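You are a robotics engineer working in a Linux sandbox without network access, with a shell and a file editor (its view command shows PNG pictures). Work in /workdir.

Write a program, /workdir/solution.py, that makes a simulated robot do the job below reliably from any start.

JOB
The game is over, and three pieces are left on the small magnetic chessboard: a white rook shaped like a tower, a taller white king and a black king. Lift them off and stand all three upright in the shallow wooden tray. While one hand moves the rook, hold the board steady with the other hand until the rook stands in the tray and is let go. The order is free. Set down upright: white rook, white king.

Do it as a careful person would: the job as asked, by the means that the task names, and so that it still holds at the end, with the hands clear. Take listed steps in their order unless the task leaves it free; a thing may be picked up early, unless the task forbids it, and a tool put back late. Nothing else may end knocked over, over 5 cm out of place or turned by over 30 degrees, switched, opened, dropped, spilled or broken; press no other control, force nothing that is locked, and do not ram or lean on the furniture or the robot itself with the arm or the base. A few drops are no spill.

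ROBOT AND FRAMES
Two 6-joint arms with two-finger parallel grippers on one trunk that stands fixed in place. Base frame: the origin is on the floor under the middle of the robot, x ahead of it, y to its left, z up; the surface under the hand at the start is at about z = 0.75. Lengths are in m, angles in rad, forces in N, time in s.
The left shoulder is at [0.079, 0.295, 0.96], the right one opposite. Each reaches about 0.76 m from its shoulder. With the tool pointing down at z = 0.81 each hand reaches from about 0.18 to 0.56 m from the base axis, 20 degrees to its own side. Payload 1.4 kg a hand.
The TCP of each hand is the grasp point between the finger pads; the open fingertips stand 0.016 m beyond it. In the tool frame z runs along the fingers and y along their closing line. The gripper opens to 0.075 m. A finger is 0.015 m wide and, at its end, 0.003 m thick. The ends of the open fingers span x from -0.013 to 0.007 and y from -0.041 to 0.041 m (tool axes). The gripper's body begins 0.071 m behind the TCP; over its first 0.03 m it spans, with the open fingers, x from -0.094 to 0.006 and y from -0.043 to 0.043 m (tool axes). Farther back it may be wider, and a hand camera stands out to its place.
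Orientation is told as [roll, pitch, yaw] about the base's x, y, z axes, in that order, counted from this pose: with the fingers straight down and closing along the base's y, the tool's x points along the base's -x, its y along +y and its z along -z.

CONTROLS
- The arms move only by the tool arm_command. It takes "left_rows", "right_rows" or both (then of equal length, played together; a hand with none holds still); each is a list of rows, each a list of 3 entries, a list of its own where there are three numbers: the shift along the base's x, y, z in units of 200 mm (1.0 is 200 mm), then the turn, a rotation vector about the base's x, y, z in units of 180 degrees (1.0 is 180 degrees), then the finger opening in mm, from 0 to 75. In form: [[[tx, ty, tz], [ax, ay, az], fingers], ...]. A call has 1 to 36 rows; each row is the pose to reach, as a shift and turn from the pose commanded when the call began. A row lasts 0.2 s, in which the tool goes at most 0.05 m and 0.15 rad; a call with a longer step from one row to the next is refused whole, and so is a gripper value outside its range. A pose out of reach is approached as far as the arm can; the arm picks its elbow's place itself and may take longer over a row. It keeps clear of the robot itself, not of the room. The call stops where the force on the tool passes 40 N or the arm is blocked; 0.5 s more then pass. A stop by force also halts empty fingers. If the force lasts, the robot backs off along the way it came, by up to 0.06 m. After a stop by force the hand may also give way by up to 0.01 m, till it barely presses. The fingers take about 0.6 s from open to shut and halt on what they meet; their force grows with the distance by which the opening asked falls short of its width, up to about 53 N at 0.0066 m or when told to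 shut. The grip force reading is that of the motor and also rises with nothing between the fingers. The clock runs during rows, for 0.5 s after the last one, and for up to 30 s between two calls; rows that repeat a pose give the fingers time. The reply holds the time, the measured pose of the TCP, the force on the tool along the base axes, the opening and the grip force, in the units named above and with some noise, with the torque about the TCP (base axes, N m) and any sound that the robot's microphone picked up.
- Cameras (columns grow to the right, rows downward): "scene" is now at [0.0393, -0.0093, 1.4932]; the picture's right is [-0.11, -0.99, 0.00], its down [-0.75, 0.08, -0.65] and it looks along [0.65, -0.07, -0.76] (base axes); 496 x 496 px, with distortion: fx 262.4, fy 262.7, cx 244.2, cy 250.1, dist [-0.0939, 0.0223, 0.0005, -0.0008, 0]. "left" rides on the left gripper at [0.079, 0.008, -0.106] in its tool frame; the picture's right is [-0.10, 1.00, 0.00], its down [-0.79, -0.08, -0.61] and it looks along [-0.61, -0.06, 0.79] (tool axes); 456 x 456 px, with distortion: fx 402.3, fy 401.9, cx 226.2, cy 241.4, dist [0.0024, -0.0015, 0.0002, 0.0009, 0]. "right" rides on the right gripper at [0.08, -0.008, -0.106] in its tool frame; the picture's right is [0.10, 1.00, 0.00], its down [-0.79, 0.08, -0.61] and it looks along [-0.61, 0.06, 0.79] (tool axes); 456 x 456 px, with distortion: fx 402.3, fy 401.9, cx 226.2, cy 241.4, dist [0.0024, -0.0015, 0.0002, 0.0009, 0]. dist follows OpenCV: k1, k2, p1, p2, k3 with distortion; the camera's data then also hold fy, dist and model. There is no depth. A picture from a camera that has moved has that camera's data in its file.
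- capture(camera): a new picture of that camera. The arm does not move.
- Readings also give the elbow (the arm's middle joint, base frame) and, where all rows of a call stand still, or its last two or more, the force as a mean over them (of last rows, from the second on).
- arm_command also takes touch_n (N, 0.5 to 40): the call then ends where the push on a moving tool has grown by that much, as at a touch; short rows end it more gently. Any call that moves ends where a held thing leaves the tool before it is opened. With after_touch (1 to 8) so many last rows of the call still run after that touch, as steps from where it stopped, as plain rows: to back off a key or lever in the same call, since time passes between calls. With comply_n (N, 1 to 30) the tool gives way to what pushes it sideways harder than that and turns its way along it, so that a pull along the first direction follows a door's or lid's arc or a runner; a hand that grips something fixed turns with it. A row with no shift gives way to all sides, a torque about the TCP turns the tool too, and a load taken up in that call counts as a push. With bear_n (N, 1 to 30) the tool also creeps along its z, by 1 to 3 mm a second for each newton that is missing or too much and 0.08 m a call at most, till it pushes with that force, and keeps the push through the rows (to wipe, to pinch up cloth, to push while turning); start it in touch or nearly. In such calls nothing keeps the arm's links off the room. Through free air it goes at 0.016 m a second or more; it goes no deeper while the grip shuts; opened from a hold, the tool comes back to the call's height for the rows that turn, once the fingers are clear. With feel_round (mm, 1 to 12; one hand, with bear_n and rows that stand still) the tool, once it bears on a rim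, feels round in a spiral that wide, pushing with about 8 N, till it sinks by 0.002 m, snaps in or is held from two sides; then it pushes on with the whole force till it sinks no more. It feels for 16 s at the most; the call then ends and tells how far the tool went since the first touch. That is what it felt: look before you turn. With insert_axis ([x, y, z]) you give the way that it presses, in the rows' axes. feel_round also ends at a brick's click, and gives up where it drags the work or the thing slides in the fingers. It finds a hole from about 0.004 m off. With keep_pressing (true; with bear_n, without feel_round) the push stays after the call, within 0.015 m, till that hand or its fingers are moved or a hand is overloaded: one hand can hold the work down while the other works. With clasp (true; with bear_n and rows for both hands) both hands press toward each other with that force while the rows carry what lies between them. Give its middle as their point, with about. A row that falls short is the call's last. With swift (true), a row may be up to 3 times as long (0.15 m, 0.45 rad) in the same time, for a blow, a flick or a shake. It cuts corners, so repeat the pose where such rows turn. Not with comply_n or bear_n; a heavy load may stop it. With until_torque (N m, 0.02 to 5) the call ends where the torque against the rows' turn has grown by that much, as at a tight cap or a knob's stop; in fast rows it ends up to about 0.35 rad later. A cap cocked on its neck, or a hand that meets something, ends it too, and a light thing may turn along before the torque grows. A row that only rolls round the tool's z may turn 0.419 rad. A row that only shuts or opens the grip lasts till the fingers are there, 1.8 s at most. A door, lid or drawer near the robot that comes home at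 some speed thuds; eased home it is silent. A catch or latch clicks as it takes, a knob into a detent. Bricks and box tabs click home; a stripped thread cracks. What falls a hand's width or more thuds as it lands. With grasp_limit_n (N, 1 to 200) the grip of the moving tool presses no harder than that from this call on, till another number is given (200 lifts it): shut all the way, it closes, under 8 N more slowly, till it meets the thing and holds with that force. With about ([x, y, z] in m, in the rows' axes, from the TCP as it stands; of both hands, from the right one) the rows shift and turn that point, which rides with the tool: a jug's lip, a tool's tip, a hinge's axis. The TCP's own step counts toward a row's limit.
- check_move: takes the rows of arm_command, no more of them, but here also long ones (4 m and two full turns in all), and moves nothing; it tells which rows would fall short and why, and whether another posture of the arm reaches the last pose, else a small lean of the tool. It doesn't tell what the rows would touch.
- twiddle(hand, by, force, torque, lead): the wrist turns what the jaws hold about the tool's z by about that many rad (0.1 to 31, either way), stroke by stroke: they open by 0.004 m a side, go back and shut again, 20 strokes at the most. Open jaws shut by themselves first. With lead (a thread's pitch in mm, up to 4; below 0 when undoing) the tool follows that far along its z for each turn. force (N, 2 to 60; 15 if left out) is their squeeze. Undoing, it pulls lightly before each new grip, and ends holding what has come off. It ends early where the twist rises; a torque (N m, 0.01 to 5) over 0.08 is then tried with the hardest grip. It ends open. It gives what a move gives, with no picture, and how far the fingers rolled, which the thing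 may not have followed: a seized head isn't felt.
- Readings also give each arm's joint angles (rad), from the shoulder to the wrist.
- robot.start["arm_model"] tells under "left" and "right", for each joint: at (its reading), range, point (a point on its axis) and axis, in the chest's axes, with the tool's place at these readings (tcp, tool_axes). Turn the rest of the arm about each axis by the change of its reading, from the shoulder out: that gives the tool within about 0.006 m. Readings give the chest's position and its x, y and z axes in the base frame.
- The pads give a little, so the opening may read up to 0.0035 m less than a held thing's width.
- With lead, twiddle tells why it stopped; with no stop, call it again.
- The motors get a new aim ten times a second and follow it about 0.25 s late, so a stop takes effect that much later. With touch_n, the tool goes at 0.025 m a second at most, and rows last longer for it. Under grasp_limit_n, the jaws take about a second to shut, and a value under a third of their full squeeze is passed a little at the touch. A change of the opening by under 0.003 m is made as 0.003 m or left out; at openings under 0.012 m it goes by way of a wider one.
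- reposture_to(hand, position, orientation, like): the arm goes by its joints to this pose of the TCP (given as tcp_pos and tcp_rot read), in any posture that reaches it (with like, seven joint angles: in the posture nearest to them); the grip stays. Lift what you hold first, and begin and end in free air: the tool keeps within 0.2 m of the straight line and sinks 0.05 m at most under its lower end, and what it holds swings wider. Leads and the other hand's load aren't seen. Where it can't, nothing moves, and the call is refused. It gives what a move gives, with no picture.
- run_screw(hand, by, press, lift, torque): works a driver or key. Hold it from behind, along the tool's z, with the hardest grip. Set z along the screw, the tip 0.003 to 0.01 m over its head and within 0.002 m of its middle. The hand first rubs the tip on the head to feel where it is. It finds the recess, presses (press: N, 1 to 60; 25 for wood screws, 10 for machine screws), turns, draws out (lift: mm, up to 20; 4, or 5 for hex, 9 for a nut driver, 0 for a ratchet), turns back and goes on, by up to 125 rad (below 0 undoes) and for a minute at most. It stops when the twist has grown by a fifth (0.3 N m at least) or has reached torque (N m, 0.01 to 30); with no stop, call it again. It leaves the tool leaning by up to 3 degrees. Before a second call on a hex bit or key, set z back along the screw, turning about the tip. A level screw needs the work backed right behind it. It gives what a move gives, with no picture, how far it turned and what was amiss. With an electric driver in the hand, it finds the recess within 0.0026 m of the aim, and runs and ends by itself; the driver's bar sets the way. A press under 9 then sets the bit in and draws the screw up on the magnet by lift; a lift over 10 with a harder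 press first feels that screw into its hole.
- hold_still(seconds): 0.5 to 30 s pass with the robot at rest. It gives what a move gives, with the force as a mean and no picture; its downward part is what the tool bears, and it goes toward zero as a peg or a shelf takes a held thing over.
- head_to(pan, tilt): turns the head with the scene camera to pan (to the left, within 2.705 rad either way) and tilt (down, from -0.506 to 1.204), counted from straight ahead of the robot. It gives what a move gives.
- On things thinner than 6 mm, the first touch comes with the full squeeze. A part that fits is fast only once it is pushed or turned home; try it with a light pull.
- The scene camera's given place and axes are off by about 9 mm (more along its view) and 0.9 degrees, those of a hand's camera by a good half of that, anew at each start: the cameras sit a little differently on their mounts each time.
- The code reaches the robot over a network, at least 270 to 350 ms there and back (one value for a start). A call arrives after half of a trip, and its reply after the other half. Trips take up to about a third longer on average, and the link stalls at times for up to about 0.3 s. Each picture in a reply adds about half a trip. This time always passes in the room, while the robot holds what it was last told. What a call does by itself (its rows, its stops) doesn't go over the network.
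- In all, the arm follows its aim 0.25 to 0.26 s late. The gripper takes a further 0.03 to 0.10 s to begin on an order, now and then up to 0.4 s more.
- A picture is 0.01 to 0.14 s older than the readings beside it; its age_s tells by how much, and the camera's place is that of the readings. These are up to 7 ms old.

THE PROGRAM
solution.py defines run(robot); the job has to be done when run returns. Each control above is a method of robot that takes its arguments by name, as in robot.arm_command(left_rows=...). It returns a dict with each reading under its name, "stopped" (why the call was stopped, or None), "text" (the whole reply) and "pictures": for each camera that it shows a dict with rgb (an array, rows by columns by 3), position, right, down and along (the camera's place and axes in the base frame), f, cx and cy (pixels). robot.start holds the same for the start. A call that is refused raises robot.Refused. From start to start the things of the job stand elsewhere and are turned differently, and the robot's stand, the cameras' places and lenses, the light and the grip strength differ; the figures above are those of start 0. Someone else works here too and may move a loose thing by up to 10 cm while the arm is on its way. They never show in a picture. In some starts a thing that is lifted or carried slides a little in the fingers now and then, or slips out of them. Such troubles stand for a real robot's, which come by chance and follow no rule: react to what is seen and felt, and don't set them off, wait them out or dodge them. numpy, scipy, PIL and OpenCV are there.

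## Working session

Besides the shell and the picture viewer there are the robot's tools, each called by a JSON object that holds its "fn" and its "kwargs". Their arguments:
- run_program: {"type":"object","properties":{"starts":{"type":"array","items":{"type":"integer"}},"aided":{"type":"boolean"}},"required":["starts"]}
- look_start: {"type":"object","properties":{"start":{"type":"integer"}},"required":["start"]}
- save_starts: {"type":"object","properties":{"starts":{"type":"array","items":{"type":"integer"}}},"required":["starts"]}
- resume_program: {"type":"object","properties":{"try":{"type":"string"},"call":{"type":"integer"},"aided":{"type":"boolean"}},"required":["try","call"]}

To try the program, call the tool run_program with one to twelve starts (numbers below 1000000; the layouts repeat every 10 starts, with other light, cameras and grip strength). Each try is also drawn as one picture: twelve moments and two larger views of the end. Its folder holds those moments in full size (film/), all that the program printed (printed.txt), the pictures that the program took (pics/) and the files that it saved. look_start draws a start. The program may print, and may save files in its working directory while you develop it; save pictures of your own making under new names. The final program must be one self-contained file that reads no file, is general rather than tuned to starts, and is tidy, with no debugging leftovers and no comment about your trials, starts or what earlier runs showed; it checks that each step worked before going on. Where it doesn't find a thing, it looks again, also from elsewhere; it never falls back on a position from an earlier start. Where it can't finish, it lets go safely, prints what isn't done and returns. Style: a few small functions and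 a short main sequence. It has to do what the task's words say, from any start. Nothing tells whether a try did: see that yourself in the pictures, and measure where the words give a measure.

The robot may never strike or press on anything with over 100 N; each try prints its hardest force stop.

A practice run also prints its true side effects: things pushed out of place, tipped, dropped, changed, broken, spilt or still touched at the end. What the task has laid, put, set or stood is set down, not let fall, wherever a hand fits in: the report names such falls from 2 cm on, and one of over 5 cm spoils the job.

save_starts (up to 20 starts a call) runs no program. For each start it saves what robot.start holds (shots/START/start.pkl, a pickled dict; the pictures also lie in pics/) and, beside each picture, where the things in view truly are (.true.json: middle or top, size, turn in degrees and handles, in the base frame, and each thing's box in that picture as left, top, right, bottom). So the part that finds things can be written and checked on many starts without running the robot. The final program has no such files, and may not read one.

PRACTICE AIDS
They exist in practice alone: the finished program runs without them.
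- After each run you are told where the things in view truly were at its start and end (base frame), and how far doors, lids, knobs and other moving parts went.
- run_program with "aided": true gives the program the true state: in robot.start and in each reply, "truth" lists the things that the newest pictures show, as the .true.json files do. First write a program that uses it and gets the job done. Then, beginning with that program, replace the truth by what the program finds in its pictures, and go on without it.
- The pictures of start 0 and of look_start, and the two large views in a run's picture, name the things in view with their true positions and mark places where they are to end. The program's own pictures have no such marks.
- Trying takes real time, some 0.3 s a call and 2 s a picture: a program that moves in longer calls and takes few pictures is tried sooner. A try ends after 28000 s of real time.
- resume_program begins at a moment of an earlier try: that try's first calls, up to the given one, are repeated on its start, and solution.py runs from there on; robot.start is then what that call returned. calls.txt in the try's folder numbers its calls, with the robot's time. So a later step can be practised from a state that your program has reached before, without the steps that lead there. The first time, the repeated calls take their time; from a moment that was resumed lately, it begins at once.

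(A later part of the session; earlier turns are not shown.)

```bash
cd /workdir; ls; ls dev runs; wc -l solution.py; cat solution.py
```

```text
dev
pics
runs
shots
solution.py
start0
dev:
common.py
fric.py
kin.py
mont.py
pnp.pkl
t1.py
t2.py
t3.py
t4.py
t5.py
t6.py
v1.py
vis.py

runs:
002_start1
003_start0
004_start1
004_start6
515 solution.py
import pickle
import cv2
import numpy as np
from numpy.linalg import inv, norm
from scipy.ndimage import map_coordinates
from scipy.optimize import least_squares
from scipy.spatial.transform import Rotation

TABLE_Z = 0.75
SQUARE = 0.0155
BOARD_HALF = 0.067
BOARD_TOP = 0.011
ROOK = np.array([(0, 5.9), (2, 5.9), (3, 5), (4, 4.6), (5, 3.6), (8, 3), (12.5, 2.5), (13.5, 3.4), (18, 3.7)]) / 1000
KING = np.array([(0, 6.1), (2, 6.1), (3, 5), (4, 4.7), (5, 3.6), (8, 2.7), (13.5, 2), (14.5, 3.2), (15.2, 2.1),
                 (19, 2.6), (19.8, 1), (23.5, 1)]) / 1000
PROFILES = {"white rook": ROOK, "white king": KING, "black king": KING}
TIP = np.array([0.006, 0, 0.016])
FINGER = [(0.016, -0.005, 0.0005, 0.003), (0.004, -0.015, 0.0008, 0.005), (-0.011, -0.024, 0.001, 0.0072), (-0.053, -0.05, 0.003, 0.024), (-0.07, -0.06, 0.003, 0.024)]
PLAY = np.array([3, 13, 7, 7, 4, 5]) / 1000
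UP = np.array([0, 0, 1.0])
DEBUG = []

class Trouble(Exception):
    pass

def frame(shift=(0, 0, 0), turn=(0, 0, 0)):
    T = np.eye(4)
    T[:3, :3] = cv2.Rodrigues(np.array(turn, float))[0]
    T[:3, 3] = shift
    return T

def apply(T, points):
    return np.asarray(points) @ T[:3, :3].T + T[:3, 3]

def between(A, B):
    return np.r_[B[:3, 3] - A[:3, 3], Rotation.from_matrix(B[:3, :3] @ A[:3, :3].T).as_rotvec()]

def moved(T, shift, turn=(0, 0, 0)):
    out = frame(turn=turn) @ T
    out[:3, 3] = T[:3, 3] + shift
    return out

def tool_pose(point, yaw, tilt, lean=0.0, at=(0, 0, 0)):
    T = frame(turn=yaw * UP) @ frame(turn=(lean, 0, 0)) @ frame(turn=(0, np.pi - tilt, 0))
    T[:3, 3] = point - T[:3, :3] @ at
    return T

def heading(v):
    return np.arctan2(v[1], v[0])

class View:
    def __init__(self, picture):
        self.K = np.array([[picture["f"], 0, picture["cx"]], [0, picture.get("fy", picture["f"]), picture["cy"]], [0, 0, 1]])
        rgb = np.ascontiguousarray(picture["rgb"])
        self.rgb = cv2.undistort(rgb, self.K, np.array(picture.get("dist", np.zeros(5)))).astype(np.float32)
        self.grey = self.rgb.mean(2)
        axes = np.column_stack([picture["right"], picture["down"], picture["along"]])
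        self.pose = frame(picture["position"], Rotation.from_matrix(axes).as_rotvec())
        self.hidden = np.zeros(self.grey.shape, bool)

    def pixels(self, T, points):
        h = apply(T, points) @ self.K.T
        return h[..., :2] / np.maximum(h[..., 2:], 1e-3)

    def sample(self, image, uv, outside=np.nan):
        return map_coordinates(image, [uv[..., 1], uv[..., 0]], order=1, cval=outside)

    def on_plane(self, T):
        v, u = np.indices(self.grey.shape)
        h = np.dstack([u, v, np.ones_like(u)]) @ inv(self.K @ T[:3, [0, 1, 3]]).T
        return h[..., :2] / np.maximum(h[..., 2:], 1e-6)

def fill_hull(image, uv):
    cv2.fillConvexPoly(image, cv2.convexHull(np.round(uv.reshape(-1, 2) * 16).astype(np.int32)), 255, cv2.LINE_AA, 4)

def finger_corners(side, opening):
    return np.array([[(x, side * (opening / 2 + y), z) for x in (TIP[0], back) for y in (inner, outer)]
                     for z, back, inner, outer in FINGER])

def finger_mask(view, tool, opening):
    mask = np.zeros(view.grey.shape, np.uint8)
    for side in (-1, 1):
        uv = view.pixels(tool, finger_corners(side, opening))
        for k in range(len(uv) - 1):
            fill_hull(mask, uv[k:k + 2])
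    return mask

def fit_fingertips(views, tool, opening):
    view, red = views[0], np.max([v.rgb[..., 0] for v in views], axis=0)
    tips = np.array([TIP + (0, side * (opening / 2 + 0.0017), 0) for side in (-1, 1)])
    for reach in (65, 6):
        shape = cv2.GaussianBlur(255 - finger_mask(view, tool, opening).astype(np.float32), (0, 0), 0.8)
        seen, worst = view.pixels(tool, tips), 1
        for k, (u, v) in enumerate(np.round(seen).astype(int)):
            u0, v0 = max(u - 16 - reach, 0), v - 10 - reach
            match = cv2.matchTemplate(red[v0:v + 19 + reach, u0:u + 17 + reach], shape[v - 10:v + 19, u - 16:u + 17], cv2.TM_CCOEFF_NORMED)
            _, best, _, peak = cv2.minMaxLoc(cv2.resize(match, None, fx=5, fy=5, interpolation=cv2.INTER_CUBIC))
            seen[k] += (np.array(peak) - 2) / 5 + (u0 - u + 16, v0 - v + 10)
            worst = min(worst, best)
        fit = least_squares(lambda x: (view.pixels(tool, tips + x) - seen).ravel(), np.zeros(3), x_scale=1e-3)
        tool = tool @ frame(fit.x)
    print('tips', round(worst, 3), fit.fun.round(1))
    return tool if worst > 0.85 and abs(fit.fun).max() < 4 else None

RANK, FILE = np.indices((8, 8))
CENTRES = np.dstack([RANK - 3.5, FILE - 3.5, 0 * RANK]) * SQUARE
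LIGHT = 1 - 2 * ((RANK + FILE) % 2)

def top_view(view, z, step):
    x, y = np.meshgrid(np.arange(0.18, 0.92, step), np.arange(-0.5, 0.5, step), indexing="ij")
    points = np.dstack([x, y, np.full_like(x, z)])
    uv = view.pixels(inv(view.pose), points).astype(np.float32)
    return points, cv2.remap(view.rgb, uv, None, cv2.INTER_CUBIC)

def best_match(image, points, pattern, half):
    step = points[1, 0, 0] - points[0, 0, 0]
    n = int(half / step)
    grid = np.dstack([*np.mgrid[-n:n + 1, -n:n + 1] * step, np.zeros((2 * n + 1,) * 2)])
    best = (-np.inf, None)
    for yaw in np.radians(np.arange(-90, 90, 2)):
        local = apply(frame(turn=-yaw * UP), grid)
        score = cv2.filter2D(image, -1, pattern(local[..., 0], local[..., 1]).astype(np.float32))
        k = np.unravel_index(score.argmax(), score.shape)
        if score[k] > best[0]:
            best = (score[k], frame(points[k], yaw * UP))
    return best

def find_board(view):
    points, rgb = top_view(view, TABLE_Z + BOARD_TOP, 0.002)
    detail = rgb[..., 2] - cv2.GaussianBlur(rgb[..., 2], (0, 0), 6)
    def squares(x, y):
        wave = np.sin(np.pi * x / SQUARE) * np.sin(np.pi * y / SQUARE) * (np.maximum(abs(x), abs(y)) < 4 * SQUARE)
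        return wave / abs(wave).sum()
    score, board = best_match(np.tanh(detail / 15), points, squares, 0.09)
    print('scene board', round(score, 2), board[:3, 3].round(3), np.degrees(heading(board[:, 0])).round())
    return board if score > 0.45 else None

def align_board(view, board):
    image = cv2.GaussianBlur(view.grey, (0, 0), 1.0)
    shifts = np.mgrid[-75:76:3, -75:76:3].reshape(2, -1).T
    best = (-np.inf, board)
    for yaw in np.radians([-8, -4, 0, 4, 8]):
        for pitch in np.radians([-4, 0, 4]):
            T = moved(board @ frame(turn=yaw * UP), 0, (pitch, 0, 0))
            uv = np.round(view.pixels(T, CENTRES)).astype(int) + shifts[:, None, None]
            g = image[uv[..., 1].clip(0, image.shape[0] - 1), uv[..., 0].clip(0, image.shape[1] - 1)] * LIGHT
            score = sum(np.tanh(pair / 50).sum((1, 2)) for pair in (g[:, 1:] + g[:, :-1], g[:, :, 1:] + g[:, :, :-1]))
            k = score.argmax()
            if score[k] > best[0]:
                ray = inv(view.K) @ np.r_[view.pixels(T, (0, 0, 0)) + shifts[k], 1]
                best = (score[k], frame(turn=Rotation.align_vectors([ray], [T[:3, 3]])[0].as_rotvec()) @ T)
    return best[1]

def fit_board(view, board):
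    middles = np.r_[(CENTRES[1:] + CENTRES[:-1]).reshape(-1, 3), (CENTRES[:, 1:] + CENTRES[:, :-1]).reshape(-1, 3)] / 2
    rising = np.r_[LIGHT[1:].ravel(), LIGHT[:, 1:].ravel()]
    across = np.repeat([(1.0, 0, 0), (0, 1.0, 0)], 56, axis=0)
    along = across[:, [1, 0, 2]]
    t, s = np.linspace(-0.4, 0.4, 21) * SQUARE, np.linspace(-0.25, 0.25, 5) * SQUARE
    patches = middles[:, None, None] + t[:, None, None] * across[:, None, None] + s[:, None] * along[:, None, None]
    image = np.where(view.hidden, np.nan, view.grey)
    for slack in (1.0, 1.0, 0.5, 0.3, 0.3):
        slope = np.nan_to_num(np.diff(view.sample(image, view.pixels(board, patches)).mean(2)), nan=-999) * rising[:, None]
        rise = slope.sum(1)
        clean = (rise > 20) & (abs(slope).sum(1) < 1.35 * rise) & (abs(slope).max(1) < 999)
        if clean.sum() < 20:
            return None
        weight = slope[clean].clip(0) ** 2
        offset = weight @ (t[1:] + t[:-1]) / 2 / weight.sum(1)
        seen = view.pixels(board, middles[clean] + offset[:, None] * across[clean])
        def misfit(x):
            T = board @ frame(x[:3], x[3:])
            at = view.pixels(T, middles[clean])
            line, miss = view.pixels(T, middles[clean] + 1e-3 * along[clean]) - at, seen - at
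            return (line[:, 0] * miss[:, 1] - line[:, 1] * miss[:, 0]) / norm(line, axis=1)
        fit = least_squares(misfit, np.zeros(6), loss="cauchy", f_scale=slack, x_scale=[1e-3] * 3 + [1e-2] * 3)
        board = board @ frame(fit.x[:3], fit.x[3:])
    visible = np.isfinite(view.sample(image, view.pixels(board, patches))).all((1, 2)).sum()
    good = (abs(fit.fun) < 0.8).sum()
    print('   board fit', good, 'of', visible, np.median(abs(fit.fun)).round(2))
    return board if good >= max(25, 0.6 * visible) else None

def ramp(x, low, high):
    return np.clip((x - low) / (high - low), 0, 1)

def piece_evidence(view, board):
    rgb = cv2.GaussianBlur(view.rgb, (0, 0), 0.6) + 5
    bright, yellow = np.log(rgb.mean(2)), np.log(rgb[..., 0] / rgb[..., 2])
    xy = view.on_plane(board)
    far = abs(xy).max(2)
    rank, file = np.moveaxis(np.clip(xy / SQUARE + 4, 0, 7.99).astype(int), 2, 0)
    uv = view.pixels(board, CENTRES)
    levels = []
    for image in (bright, yellow):
        value = view.sample(np.where(view.hidden, np.nan, image), uv)
        for sign in (1, -1):
            known = (LIGHT == sign) & np.isfinite(value)
            near = norm(CENTRES[:, :, None] - CENTRES[known], axis=3).argsort(2)[..., :7]
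            levels.append(np.median(value[known][near], axis=2)[rank, file])
    light, dark, light_yellow, _ = levels
    shade, tint = (bright - dark) / (light - dark), yellow - light_yellow
    on_light = np.where(far < 4 * SQUARE, LIGHT[rank, file] > 0, far < BOARD_HALF)
    side = (far >= BOARD_HALF) & (abs(view.on_plane(board @ frame(-BOARD_TOP * UP))).max(2) < BOARD_HALF + 0.004)
    on_dark = ((far < BOARD_HALF) & ~on_light) | side
    wide = lambda mask: cv2.dilate(mask.astype(np.uint8), np.ones((3, 3))) > 0
    pale = ramp(shade, 0.35, 0.65) * (1 - ramp(tint, 0.5, 0.7))
    cream = ramp(tint, 0.03, 0.11)
    white = pale * np.where(far > BOARD_HALF, 1.2, np.where(wide(on_light), 0.5 + 1.5 * cream, 2)) - 1
    sooty = 1 - ramp(shade, 0.35, 0.65)
    black = np.where(wide(on_dark), sooty - 1, sooty * np.where(far > BOARD_HALF, 1.5, 2) - 1)
    return {"white": np.where(view.hidden, 0, white), "black": np.where(view.hidden, 0, black)}

def silhouette_score(view, base, image, profile, places):
    eye = inv(base)[:3, 3]
    ray = places.mean(0) - eye
    ray /= norm(ray)
    right = np.cross(ray, UP) / norm(ray[:2])
    up = np.cross(right, ray)
    a, b = np.mgrid[-7:7.1:0.7, -7:26:0.7].reshape(2, -1) / 1000
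    z = np.linspace(0, profile[-1, 0], 48)
    r = np.interp(z, *profile.T)
    inside = (a[:, None] ** 2 + ((b[:, None] - z * up[2]) / max(abs(ray[2]), 0.15)) ** 2 < r ** 2).any(1)
    rays = places - eye
    rays /= norm(rays, axis=1, keepdims=True)
    rights = np.cross(rays, UP) / norm(rays[:, :2], axis=1, keepdims=True)
    points = places[:, None] + a[inside, None] * rights[:, None] + b[inside, None] * np.cross(rights, rays)[:, None]
    return view.sample(image, view.pixels(base, points), 0).sum(1) / inside.sum(), inside.sum()

def grid(centre, half, step):
    d = np.arange(-half, half + step / 2, step)
    return np.asarray(centre) + np.array([(x, y, 0) for x in d for y in d])

def best_place(sights, name, places):
    for refine in range(2):
        score = 0
        for view, base, evidence in sights:
            s, area = silhouette_score(view, base, evidence[name.split()[0]], PROFILES[name], places)
            score = score + s / len(sights)
        place = places[score.argmax()]
        places = grid(place, 0.002, 0.0004)
    return score.max(), place

def find_pieces(sights):
    anywhere = grid((0, 0, 0), 0.062, 0.002)
    found = {"black king": best_place(sights, "black king", anywhere)}
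    options = []
    for first, second in (("white rook", "white king"), ("white king", "white rook")):
        one = best_place(sights, first, anywhere)
        other = best_place(sights, second, anywhere[norm(anywhere - one[1], axis=1) > 0.011])
        options.append((one[0] + other[0], {first: one, second: other}))
    found.update(max(options, key=lambda option: option[0])[1])
    print('pieces', {n: (round(s, 2), (p[:2] * 1000).round(1)) for n, (s, p) in found.items()}, [round(o[0], 2) for o in options])
    return {name: place for name, (score, place) in found.items() if score > 0.1}

class Cell:
    def __init__(self, robot):
        self.robot, self.now = robot, robot.start
    def call(self, control, **arguments):
        reply = getattr(self.robot, control)(**arguments)
        if "left_tcp_pos" in reply:
            self.now = reply
        self.truth = reply.get('truth')
        return reply
    def view(self, camera):
        reply = self.call("capture", camera=camera)
        DEBUG.append(dict(camera=camera, picture=reply["pictures"][camera], now={k: v for k, v in self.now.items() if k not in ('pictures', 'truth', 'arm_model')}, truth=reply.get('truth')))
        return View(reply["pictures"][camera])

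class Hand:
    def __init__(self, cell, name):
        self.cell, self.name, self.side = cell, name, 1 if name == "left" else -1
        start = cell.robot.start
        model = start["arm_model"][name]
        self.joints = [k for k, axis in enumerate(model["axis"]) if norm(axis) > 0.5]
        self.zero, self.limits, points, axes = (np.array(model[key])[self.joints] for key in ("at", "range", "point", "axis"))
        chest = np.array(start["chest position"])
        self.points, self.axes = points + chest, axes / norm(axes, axis=1, keepdims=True)
        self.flange = frame(model["tcp"] + chest, Rotation.from_matrix(np.transpose(model["tool_axes"])).as_rotvec())
        self.lead = np.zeros(6)
        self.fix = np.eye(4)
        self.mount = inv(View(start["pictures"][name]).pose) @ self.read_pose()
        self.jaws = 75

    def read(self, what):
        return np.array(self.cell.now[f"{self.name}_{what}"])

    def read_pose(self):
        turn = Rotation.from_euler("xyz", self.read("tcp_rot")) * Rotation.from_euler("y", np.pi)
        return frame(self.read("tcp_pos"), turn.as_rotvec())

    def pose(self):
        return self.read_pose() @ self.fix

    def bearing(self, point):
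        return heading(point - self.points[0])

    def forward(self, q):
        T, hinges = np.eye(4), []
        for point, axis, turn in zip(self.points, self.axes, q - self.zero):
            hinges.append((apply(T, point), T[:3, :3] @ axis))
            step = frame(turn=axis * turn)
            step[:3, 3] = point - step[:3, :3] @ point
            T = T @ step
        T = T @ self.flange
        points, axes = np.swapaxes(hinges, 0, 1)
        return T, np.hstack([np.cross(axes, T[:3, 3] - points), axes]).T

    def inverse(self, goal, q, elbow):
        low, high = self.limits.T + [[0.04], [-0.04]]
        low[2] = elbow
        for _ in range(25):
            T, jacobian = self.forward(q)
            miss = between(T, goal)
            if norm(miss) < 2e-5:
                return q
            step = np.linalg.solve(jacobian.T @ jacobian + 1e-6 * np.eye(6), jacobian.T @ miss)
            q = np.clip(q + step / max(1, abs(step).max() / 0.4), low, high)
        return None

    def reaches(self, pose, elbow=0.5):
        guess = np.array([-self.side * self.bearing(pose[:3, 3]), 1.0, 1.2, 0.6, 1.57, 0])
        return self.inverse(pose @ inv(self.fix), guess, elbow) is not None

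    def command(self, rows, **options):
        reply = self.cell.call("arm_command", **{f"{self.name}_rows": rows}, **options)
        return reply

    def move(self, goal, pace=0.025, **options):
        q0 = self.read("joint angles")[self.joints]
        start = self.forward(q0)[0]
        way = between(self.read_pose(), goal @ inv(self.fix))
        count = int(np.ceil(max(norm(way[:3]) / pace, norm(way[3:]) / 0.08, 1e-3)))
        origin = self.forward(q0 + self.lead)[0]
        q, lead, rows = q0, self.lead, []
        count = min(count + 1, 33)
        for part in np.linspace(0, 1, count + 1)[1:]:
            part = (part + part * part * (3 - 2 * part)) / 2
            ahead = self.inverse(moved(start, part * way[:3], part * way[3:]), q, 0.33)
            if ahead is None:
                raise Trouble(f"the {self.name} hand cannot reach there")
            lead = np.where(abs(ahead - q) * count > 1e-3, np.sign(ahead - q) * PLAY, lead)
            for aim in ([ahead] if rows else [q, ahead]):
                step = between(origin, self.forward(aim + lead)[0])
                rows.append([list(step[:3] / 0.2), list(step[3:] / np.pi), self.jaws])
            q = ahead
        reply = self.command(rows + rows[-1:], **options)
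        self.lead = np.clip(q + lead - self.read("joint angles")[self.joints], -PLAY, PLAY)
        miss = between(self.pose(), goal)
        print(f"  t={reply['time_s']} {self.name} move", (way[:3] * 1000).round(1), 'miss', (miss[:3] * 1000).round(1), np.degrees(miss[3:]).round(1), 'F', reply[self.name + '_mean force'], 'op', reply[self.name + '_opening'], reply['stopped'] or '', [l for l in reply['text'].split('\n') if not l.startswith(('left_', 'right_', 'chest', 'head', 'time', 'left joints', 'right joints'))])
        return norm(miss[:3])

    def settle(self, goal, tolerance=0.001, pace=0.025):
        for _ in range(4):
            if norm(between(self.pose(), goal)[:3]) < tolerance and norm(between(self.pose(), goal)[3:]) < 0.02:
                break
            self.move(goal, pace)

    def grip(self, opening, **options):
        self.jaws = opening
        reply = self.command([[[0, 0, 0], [0, 0, 0], opening]] * 3, **options)
        print(f"  t={reply['time_s']} {self.name} grip", opening, reply[self.name + '_opening'], reply[self.name + '_finger_force'], reply['stopped'])

    def look(self):
        view = self.cell.view(self.name)
        mask = finger_mask(view, self.mount, float(self.read("opening")))
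        view.hidden = cv2.dilate(mask, np.ones((7, 7))) > 0
        DEBUG[-1].update(mount=self.mount, pose=self.pose())
        return view

    def camera(self):
        return self.pose() @ inv(self.mount)

    def sight(self, board, view=None):
        view = view or self.look()
        guess = inv(self.camera()) @ board
        seen = fit_board(view, guess)
        if seen is None:
            seen = fit_board(view, align_board(view, guess))
        if seen is None:
            return None
        before = self.pose()
        self.fix = inv(self.read_pose()) @ board @ inv(seen) @ self.mount
        change = between(before, self.pose())
        print('   sight', self.name, (change[:3] * 1000).round(1), np.degrees(change[3:]).round(1))
        DEBUG[-1].update(board=seen, pose=self.pose())
        return view, seen, piece_evidence(view, seen)

    def park(self):
        self.move(tool_pose(np.array([0.30, 0.30 * self.side, 0.97]), 0, 0), 0.03)

    def viewpoint(self, point):
        yaw = self.bearing(point)
        for distance in np.arange(0.24, 0.5, 0.03):
            for dip in np.radians([45, 38, 31]):
                eye = point + distance * np.array([-np.cos(dip) * np.cos(yaw), -np.cos(dip) * np.sin(yaw), np.sin(dip)])
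                pose = tool_pose(eye, yaw, np.radians(69) - dip, at=inv(self.mount)[:3, 3])
                if self.reaches(pose, 0.6):
                    return pose
        raise Trouble("no view")

GRIP_HEIGHT = 0.008
def grasp_pose(foot, yaw, tilt):
    back = 0.002 - 0.004 * np.sin(tilt)
    tip = foot + GRIP_HEIGHT * UP + (0.003 - 0.009 * (1 - np.sin(tilt)) ) * np.array([np.cos(yaw), np.sin(yaw), 0])
    return tool_pose(tip, yaw, tilt, at=TIP)

def plan_grasp(hand, foot):
    yaw = hand.bearing(foot)
    for tilt in np.radians(np.arange(30, 58, 1)):
        if hand.reaches(grasp_pose(foot, yaw, tilt)):
            return yaw, tilt
    return None

def truth(cell, tag):
    T = {t['name']: t for t in cell.truth or []}
    print('   TRUTH', tag, {n: (t.get('centre'), t.get('yaw'), t.get('tilt')) for n, t in T.items() if n in PROFILES or n in ('folding chessboard', 'wooden piece tray')})
    return T

def transfer(cell, hand, name, board, place, tray, spot):
    foot = apply(board, place)
    yaw, tilt = plan_grasp(hand, foot)
    print('PICK', name, hand.name, np.degrees([yaw, tilt]).round())
    grasp = grasp_pose(foot, yaw, tilt)
    hover = moved(grasp, 0.024 * UP)
    hand.jaws = 21
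    hand.move(moved(hover, 0.02 * UP)); hand.sight(board)
    for _ in range(2):
        hand.settle(hover, 0.0012)
        sight = hand.sight(board)
        if norm(between(hand.pose(), hover)[:3]) < 0.002:
            break
    if sight: print('   piece', best_place([sight], name, grid(place, 0.004, 0.001)), place)
    hand.move(grasp, 0.006)
    for _ in range(2):
        sight = hand.sight(board)
        if norm(between(hand.pose(), grasp)[:3]) < 0.0015:
            break
        hand.settle(grasp)
    print('   at grasp', (between(hand.pose(), grasp)[:3] * 1000).round(1))
    held = inv(hand.pose()) @ frame(foot)
    hand.grip(0, grasp_limit_n=15)
    hand.sight(board); truth(cell, 'gripped')
    hand.move(moved(hand.pose(), 0.028 * UP), 0.005)
    hand.sight(board); truth(cell, 'lifted')
    print('   believed', (hand.pose() @ held)[:3, 3].round(4))
    goal = apply(tray, spot)
    put = frame(goal, (hand.bearing(goal) - yaw) * UP) @ inv(held)
    hand.move(moved(put, 0.035 * UP), 0.012)
    hand.look(); truth(cell, 'over tray')
    print('   believed', (hand.pose() @ held)[:3, 3].round(4))
    hand.settle(moved(put, 0.015 * UP), 0.0015, 0.006)
    hand.look(); truth(cell, 'near tray')
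    print('   believed', (hand.pose() @ held)[:3, 3].round(4))
    hand.move(moved(put, -0.005 * UP), 0.003)
    hand.look(); truth(cell, 'down')
    print('   believed', (hand.pose() @ held)[:3, 3].round(4))
    hand.grip(20)
    hand.look(); truth(cell, 'released')
    hand.move(moved(hand.pose(), 0.04 * UP), 0.006)
    hand.look(); truth(cell, 'clear')

def run(robot):
    try:
        main(robot)
    finally:
        pickle.dump(DEBUG, open('debug.pkl', 'wb'))

def main(robot):
    cell = Cell(robot)
    left, right = hands = Hand(cell, "left"), Hand(cell, "right")
    for hand in hands:
        hand.park()
    cell.call("head_to", pan=0, tilt=0.98)
    board = find_board(cell.view("scene"))
    t = truth(cell, 'start')['wooden piece tray']
    tray = frame(np.r_[t['centre'][:2], 0.754], np.radians(t['yaw']) * UP)
    sights = []
    for hand in hands:
        views = [View(robot.start["pictures"][hand.name]), hand.look()]
        hand.move(hand.viewpoint(board[:3, 3]))
        views.append(hand.look())
        mount = fit_fingertips(views, hand.mount, float(hand.read("opening")))
        print('mount', ((inv(hand.mount) @ mount)[:3, 3] * 1000).round(1))
        hand.mount = mount
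        sights.append(hand.sight(board))
        if hand is left: hand.park()
    pieces = find_pieces(sights)
    # hold
    spot = apply(board, (-0.04, 0.054, 0))
    for tilt in np.radians(np.arange(35, 56, 2)):
        hold = tool_pose(spot, left.bearing(spot) + 0.2, tilt, -0.25, TIP)
        if left.reaches(hold): break
    print('HOLD tilt', np.degrees(tilt))
    left.jaws = 0
    left.move(moved(hold, 0.05 * UP)); left.sight(board)
    left.settle(moved(hold, 0.008 * UP), 0.0015); left.sight(board)
    left.move(moved(hold, -0.010 * UP), 0.003); left.sight(board); truth(cell, 'held')
    print('   tip on board', apply(inv(board) @ left.pose(), TIP).round(4))
    axis = tray[:3, 0] @ (tray[:3, 3] - right.points[0]) > 0
    spots = [np.array([k * (1 if axis else -1) * 0.03, 0, 0]) for k in (1, 0, -1)]
    transfer(cell, right, "white rook", board, pieces["white rook"], tray, spots[0])
    print('left force', cell.now['left_mean force'], cell.now['left_moment'])
    left.sight(board)
    print('   tip on board', apply(inv(board) @ left.pose(), TIP).round(4))
    left.move(moved(hold, 0.06 * UP), 0.008)
    left.park()
    for name, spot in zip(("black king", "white king"), spots[1:]):
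        plans = [(plan_grasp(h, apply(board, pieces[name])), h) for h in hands]
        hand = min([p for p in plans if p[0]], key=lambda p: p[0][1] + (0.15 if p[1] is left else 0))[1]
        for other in hands:
            if other is not hand: other.park()
        transfer(cell, hand, name, board, pieces[name], tray, spot)
    for hand in hands:
        hand.park()
    cell.view("scene")
```

{"fn": "run_program", "kwargs": {"starts": [0], "aided": true}}

```text
start 0: the program crashed; ended at 2 s after 1 calls; force stops 0; side effects: none; picture: runs/005_start0/film.png
truly, at the start (base frame, m): folding chessboard middle [0.566, 0.1, 0.755], turned -90.0 degrees; piece tray top [0.436, -0.004, 0.754], turned 105.0 degrees; wooden piece tray middle [0.436, -0.004, 0.757], turned 105.0 degrees; clock start and pause key middle [0.465, -0.302, 0.767], slid to -0.0 (shut 0.0, open 0.002); clock lever middle [0.508, -0.32, 0.8], turned to 3.5 degrees (shut -4.0, open 4.0); chess clock middle [0.495, -0.32, 0.773], turned -90.0 degrees; far chessboard half middle [0.635, 0.1, 0.758], turned to -0.0 degrees (shut 180.0, open 0.0); white serial lead middle [0.587, -0.178, 0.755]; carton lid middle [0.649, 0.424, 0.833], turned to -0.0 degrees (shut 0.0, open 150.0); white carton middle [0.649, 0.43, 0.791], turned -90.0 degrees; beige serial lead middle [0.658, -0.134, 0.754]; grey serial plug middle [0.656, -0.098, 0.766], turned -47.0 degrees; thin wire offcut middle [0.69, 0.014, 0.75]; yellow gender changer middle [0.687, -0.07, 0.766], turned -47.0 degrees; round power plug middle [0.729, -0.004, 0.814], turned -90.0 degrees; serial link tester middle [0.662, -0.299, 0.763], turned -90.0 degrees
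truly, at the end (base frame, m): folding chessboard middle [0.566, 0.1, 0.755], turned -90.0 degrees; piece tray top [0.436, -0.004, 0.754], turned 105.0 degrees; wooden piece tray middle [0.436, -0.004, 0.757], turned 105.0 degrees; clock start and pause key middle [0.465, -0.302, 0.767], slid to -0.0 (shut 0.0, open 0.002); clock lever middle [0.508, -0.32, 0.8], turned to 3.5 degrees (shut -4.0, open 4.0); chess clock middle [0.495, -0.32, 0.773], turned -90.0 degrees; white serial lead middle [0.587, -0.178, 0.755]; carton lid middle [0.649, 0.424, 0.833], turned to -0.0 degrees (shut 0.0, open 150.0); beige serial lead middle [0.658, -0.134, 0.754]; grey serial plug middle [0.656, -0.098, 0.766], turned -47.0 degrees; white carton middle [0.649, 0.43, 0.791], turned -90.0 degrees; yellow gender changer middle [0.687, -0.07, 0.766], turned -47.0 degrees; far chessboard half middle [0.635, 0.1, 0.758], turned to -0.0 degrees (shut 180.0, open 0.0); serial link tester middle [0.662, -0.299, 0.763], turned -90.0 degrees; mug middle [0.51, 0.66, 0.797], turned 110.0 degrees; thin wire offcut middle [0.69, 0.014, 0.75]
truly, parts that move: clock start and pause key slides from 0 (shut) to 2 (open) mm: -0 at the start, -0 to -0 on the way, -0 at the end; clock lever turns from -4 (shut) to 4 (open) degrees: 3.5 at the start, 3.5 to 3.5 on the way, 3.5 at the end; far chessboard half turns from 180 (shut) to 0 (open) degrees: -0 at the start, -0 to -0 on the way, -0 at the end; carton lid turns from 0 (shut) to 150 (open) degrees: -0 at the start, -0 to -0 on the way, -0 at the end
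Traceback (most recent call last):
  File "solution.py", line 464, in run
    main(robot)
    ~~~~^^^^^^^
  File "solution.py", line 472, in main
    hand.park()
    ~~~~~~~~~^^
  File "solution.py", line 389, in park
    self.move(tool_pose(np.array([0.30, 0.30 * self.side, 0.97]), 0, 0), 0.03)
    ~~~~~~~~~^^^^^^^^^^^^^^^^^^^^^^^^^^^^^^^^^^^^^^^^^^^^^^^^^^^^^^^^^^^^^^^^^
  File "solution.py", line 349, in move
    print(f"  t={reply['time_s']} {self.name} move", (way[:3] * 1000).round(1), 'miss', (miss[:3] * 1000).round(1), np.degrees(miss[3:]).round(1), 'F', reply[self.name + '_mean force'], 'op', reply[self.name + '_opening'], reply['stopped'] or '', [l for l in reply['text'].split('\n') if not l.startswith(('left_', 'right_', 'chest', 'head', 'time', 'left joints', 'right joints'))])
                                                                                                                                                        ~~~~~^^^^^^^^^^^^^^^^^^^^^^^^^^^
KeyError: 'left_mean force'
```

{"fn": "run_program", "kwargs": {"starts": [0], "aided": true}}

```text
start 0: the program crashed; ended at 84 s after 51 calls; force stops 0; side effects: none; picture: runs/006_start0/film.png
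truly, at the start (base frame, m): folding chessboard middle [0.566, 0.1, 0.755], turned -90.0 degrees; piece tray top [0.436, -0.004, 0.754], turned 105.0 degrees; wooden piece tray middle [0.436, -0.004, 0.757], turned 105.0 degrees; clock start and pause key middle [0.465, -0.302, 0.767], slid to -0.0 (shut 0.0, open 0.002); clock lever middle [0.508, -0.32, 0.8], turned to 3.5 degrees (shut -4.0, open 4.0); chess clock middle [0.495, -0.32, 0.773], turned -90.0 degrees; far chessboard half middle [0.635, 0.1, 0.758], turned to -0.0 degrees (shut 180.0, open 0.0); white serial lead middle [0.587, -0.178, 0.755]; carton lid middle [0.649, 0.424, 0.833], turned to -0.0 degrees (shut 0.0, open 150.0); white carton middle [0.649, 0.43, 0.791], turned -90.0 degrees; beige serial lead middle [0.658, -0.134, 0.754]; grey serial plug middle [0.656, -0.098, 0.766], turned -47.0 degrees; thin wire offcut middle [0.69, 0.014, 0.75]; yellow gender changer middle [0.687, -0.07, 0.766], turned -47.0 degrees; round power plug middle [0.729, -0.004, 0.814], turned -90.0 degrees; serial link tester middle [0.662, -0.299, 0.763], turned -90.0 degrees
truly, at the end (base frame, m): white rook middle [0.422, 0.004, 0.763], turned -95.0 degrees; folding chessboard middle [0.569, 0.098, 0.755], turned -91.0 degrees; piece tray top [0.436, -0.004, 0.754], turned 105.0 degrees; black king middle [0.594, 0.043, 0.773], turned -91.0 degrees; white king middle [0.595, 0.074, 0.773], turned -91.0 degrees; wooden piece tray middle [0.436, -0.004, 0.757], turned 105.0 degrees; far chessboard half middle [0.638, 0.097, 0.758], turned to -0.0 degrees (shut 180.0, open 0.0); grey serial plug middle [0.656, -0.098, 0.766], turned -47.0 degrees; thin wire offcut middle [0.69, 0.014, 0.75]; beige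 serial lead middle [0.658, -0.134, 0.754]; beige serial plug middle [0.711, -0.042, 0.761], turned -90.0 degrees; round power plug middle [0.729, -0.004, 0.814], turned -90.0 degrees; relay board middle [0.723, -0.108, 0.758], turned -110.0 degrees; chess clock middle [0.495, -0.32, 0.773], turned -90.0 degrees; green wire middle [0.754, -0.068, 0.807]; 9 volt lead middle [0.764, 0.036, 0.764]
truly, parts that move: clock start and pause key slides from 0 (shut) to 2 (open) mm: -0 at the start, -0 to -0 on the way, -0 at the end; clock lever turns from -4 (shut) to 4 (open) degrees: 3.5 at the start, 3.5 to 3.5 on the way, 3.5 at the end; far chessboard half turns from 180 (shut) to 0 (open) degrees: -0 at the start, -0 to -0 on the way, -0 at the end; carton lid turns from 0 (shut) to 150 (open) degrees: -0 at the start, -0 to -0 on the way, -0 at the end; clock plus one minute key slides from 0 (shut) to 2 (open) mm: -0 at the start, -0 to -0 on the way, -0 at the end; clock reset key slides from 0 (shut) to 2 (open) mm: -0 at the start, -0 to -0 on the way, -0 at the end; tester ping key slides from 0 (shut) to 2 (open) mm: -0 at the start, -0 to -0 on the way, -0 at the end; tester clear key slides from 0 (shut) to 2 (open) mm: -0 at the start, -0 to -0 on the way, -0 at the end
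ce tray': ([0.436, -0.004, 0.757], 105.0, 0)}
   believed [0.4274 0.0247 0.7695]
  t=69.1 right move [  0.8   0.3 -20.5] miss [ 0.6 -0.9  0.1] [ 0.1 -0.1 -0.2] F [0.4, 0.3, 2.9] op 0.0061  []
   TRUTH down {'white rook': ([0.422, 0.004, 0.763], -95.0, 1), 'folding chessboard': ([0.57, 0.098, 0.755], -91.0, 0), 'black king': ([0.594, 0.043, 0.773], -91.0, 0), 'white king': ([0.595, 0.074, 0.773], -91.0, 0), 'wooden piece tray': ([0.436, -0.004, 0.757], 105.0, 0)}
   believed [0.4276 0.0259 0.7489]
  t=71.1 right grip 20 0.02 0.0 None
   TRUTH released {'white rook': ([0.422, 0.004, 0.763], -95.0, 0), 'folding chessboard': ([0.57, 0.098, 0.755], -91.0, 0), 'black king': ([0.595, 0.043, 0.773], -91.0, 0), 'white king': ([0.595, 0.074, 0.773], -91.0, 0), 'wooden piece tray': ([0.436, -0.004, 0.757], 105.0, 0)}
  t=74.4 right move [ 0.  0. 40.] miss [0.6 1.2 2.5] [ 0.  -0.2  0.2] F [-0.1, -0.2, -2.9] op 0.02  []
   TRUTH clear {'white rook': ([0.422, 0.004, 0.763], -95.0, 0), 'folding chessboard': ([0.57, 0.098, 0.755], -91.0, 0), 'black king': ([0.595, 0.043, 0.773], -91.0, 0), 'white king': ([0.595, 0.074, 0.773], -91.0, 0), 'wooden piece tray': ([0.436, -0.004, 0.757], 105.0, 0)}
left force [-1.8, 0.8, 4.1] [0.02, 0.03, 0.0]
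   board fit 67 of 76 0.05
   sight left [-0.9  0.4  0. ] [0.  0.  0.5]
   tip on board [-0.0372  0.053   0.0009]
  t=78.3 left move [-2.7  1.2 59.3] miss [ 5.7 -2.5 10.6] [-0.4 -1.3 -0.4] F [-0.3, -0.3, -2.3] op 0.0  []
  t=82.0 left move [-263.   120.3  142.8] miss [-1.2  1.3 -2.9] [ 0.5 -0.   0.2] F [3.6, -1.1, 0.6] op 0.0  []
  t=83.6 left move [-1.2  1.3 -3.1] miss [ 1.3 -1.3 -1.3] [-0.2  0.  -0.1] F [3.0, -0.6, 2.1] op 0.0  []
PICK black king right [34. 32.]
Traceback (most recent call last):
  File "solution.py", line 464, in run
    main(robot)
    ~~~~^^^^^^^
  File "solution.py", line 512, in main
    transfer(cell, hand, name, board, pieces[name], tray, spot)
    ~~~~~~~~^^^^^^^^^^^^^^^^^^^^^^^^^^^^^^^^^^^^^^^^^^^^^^^^^^^
  File "solution.py", line 426, in transfer
    hand.move(moved(hover, 0.02 * UP)); hand.sight(board)
    ~~~~~~~~~^^^^^^^^^^^^^^^^^^^^^^^^^
  File "solution.py", line 340, in move
    raise Trouble(f"the {self.name} hand cannot reach there")
<run_path>.Trouble: the right hand cannot reach there
```

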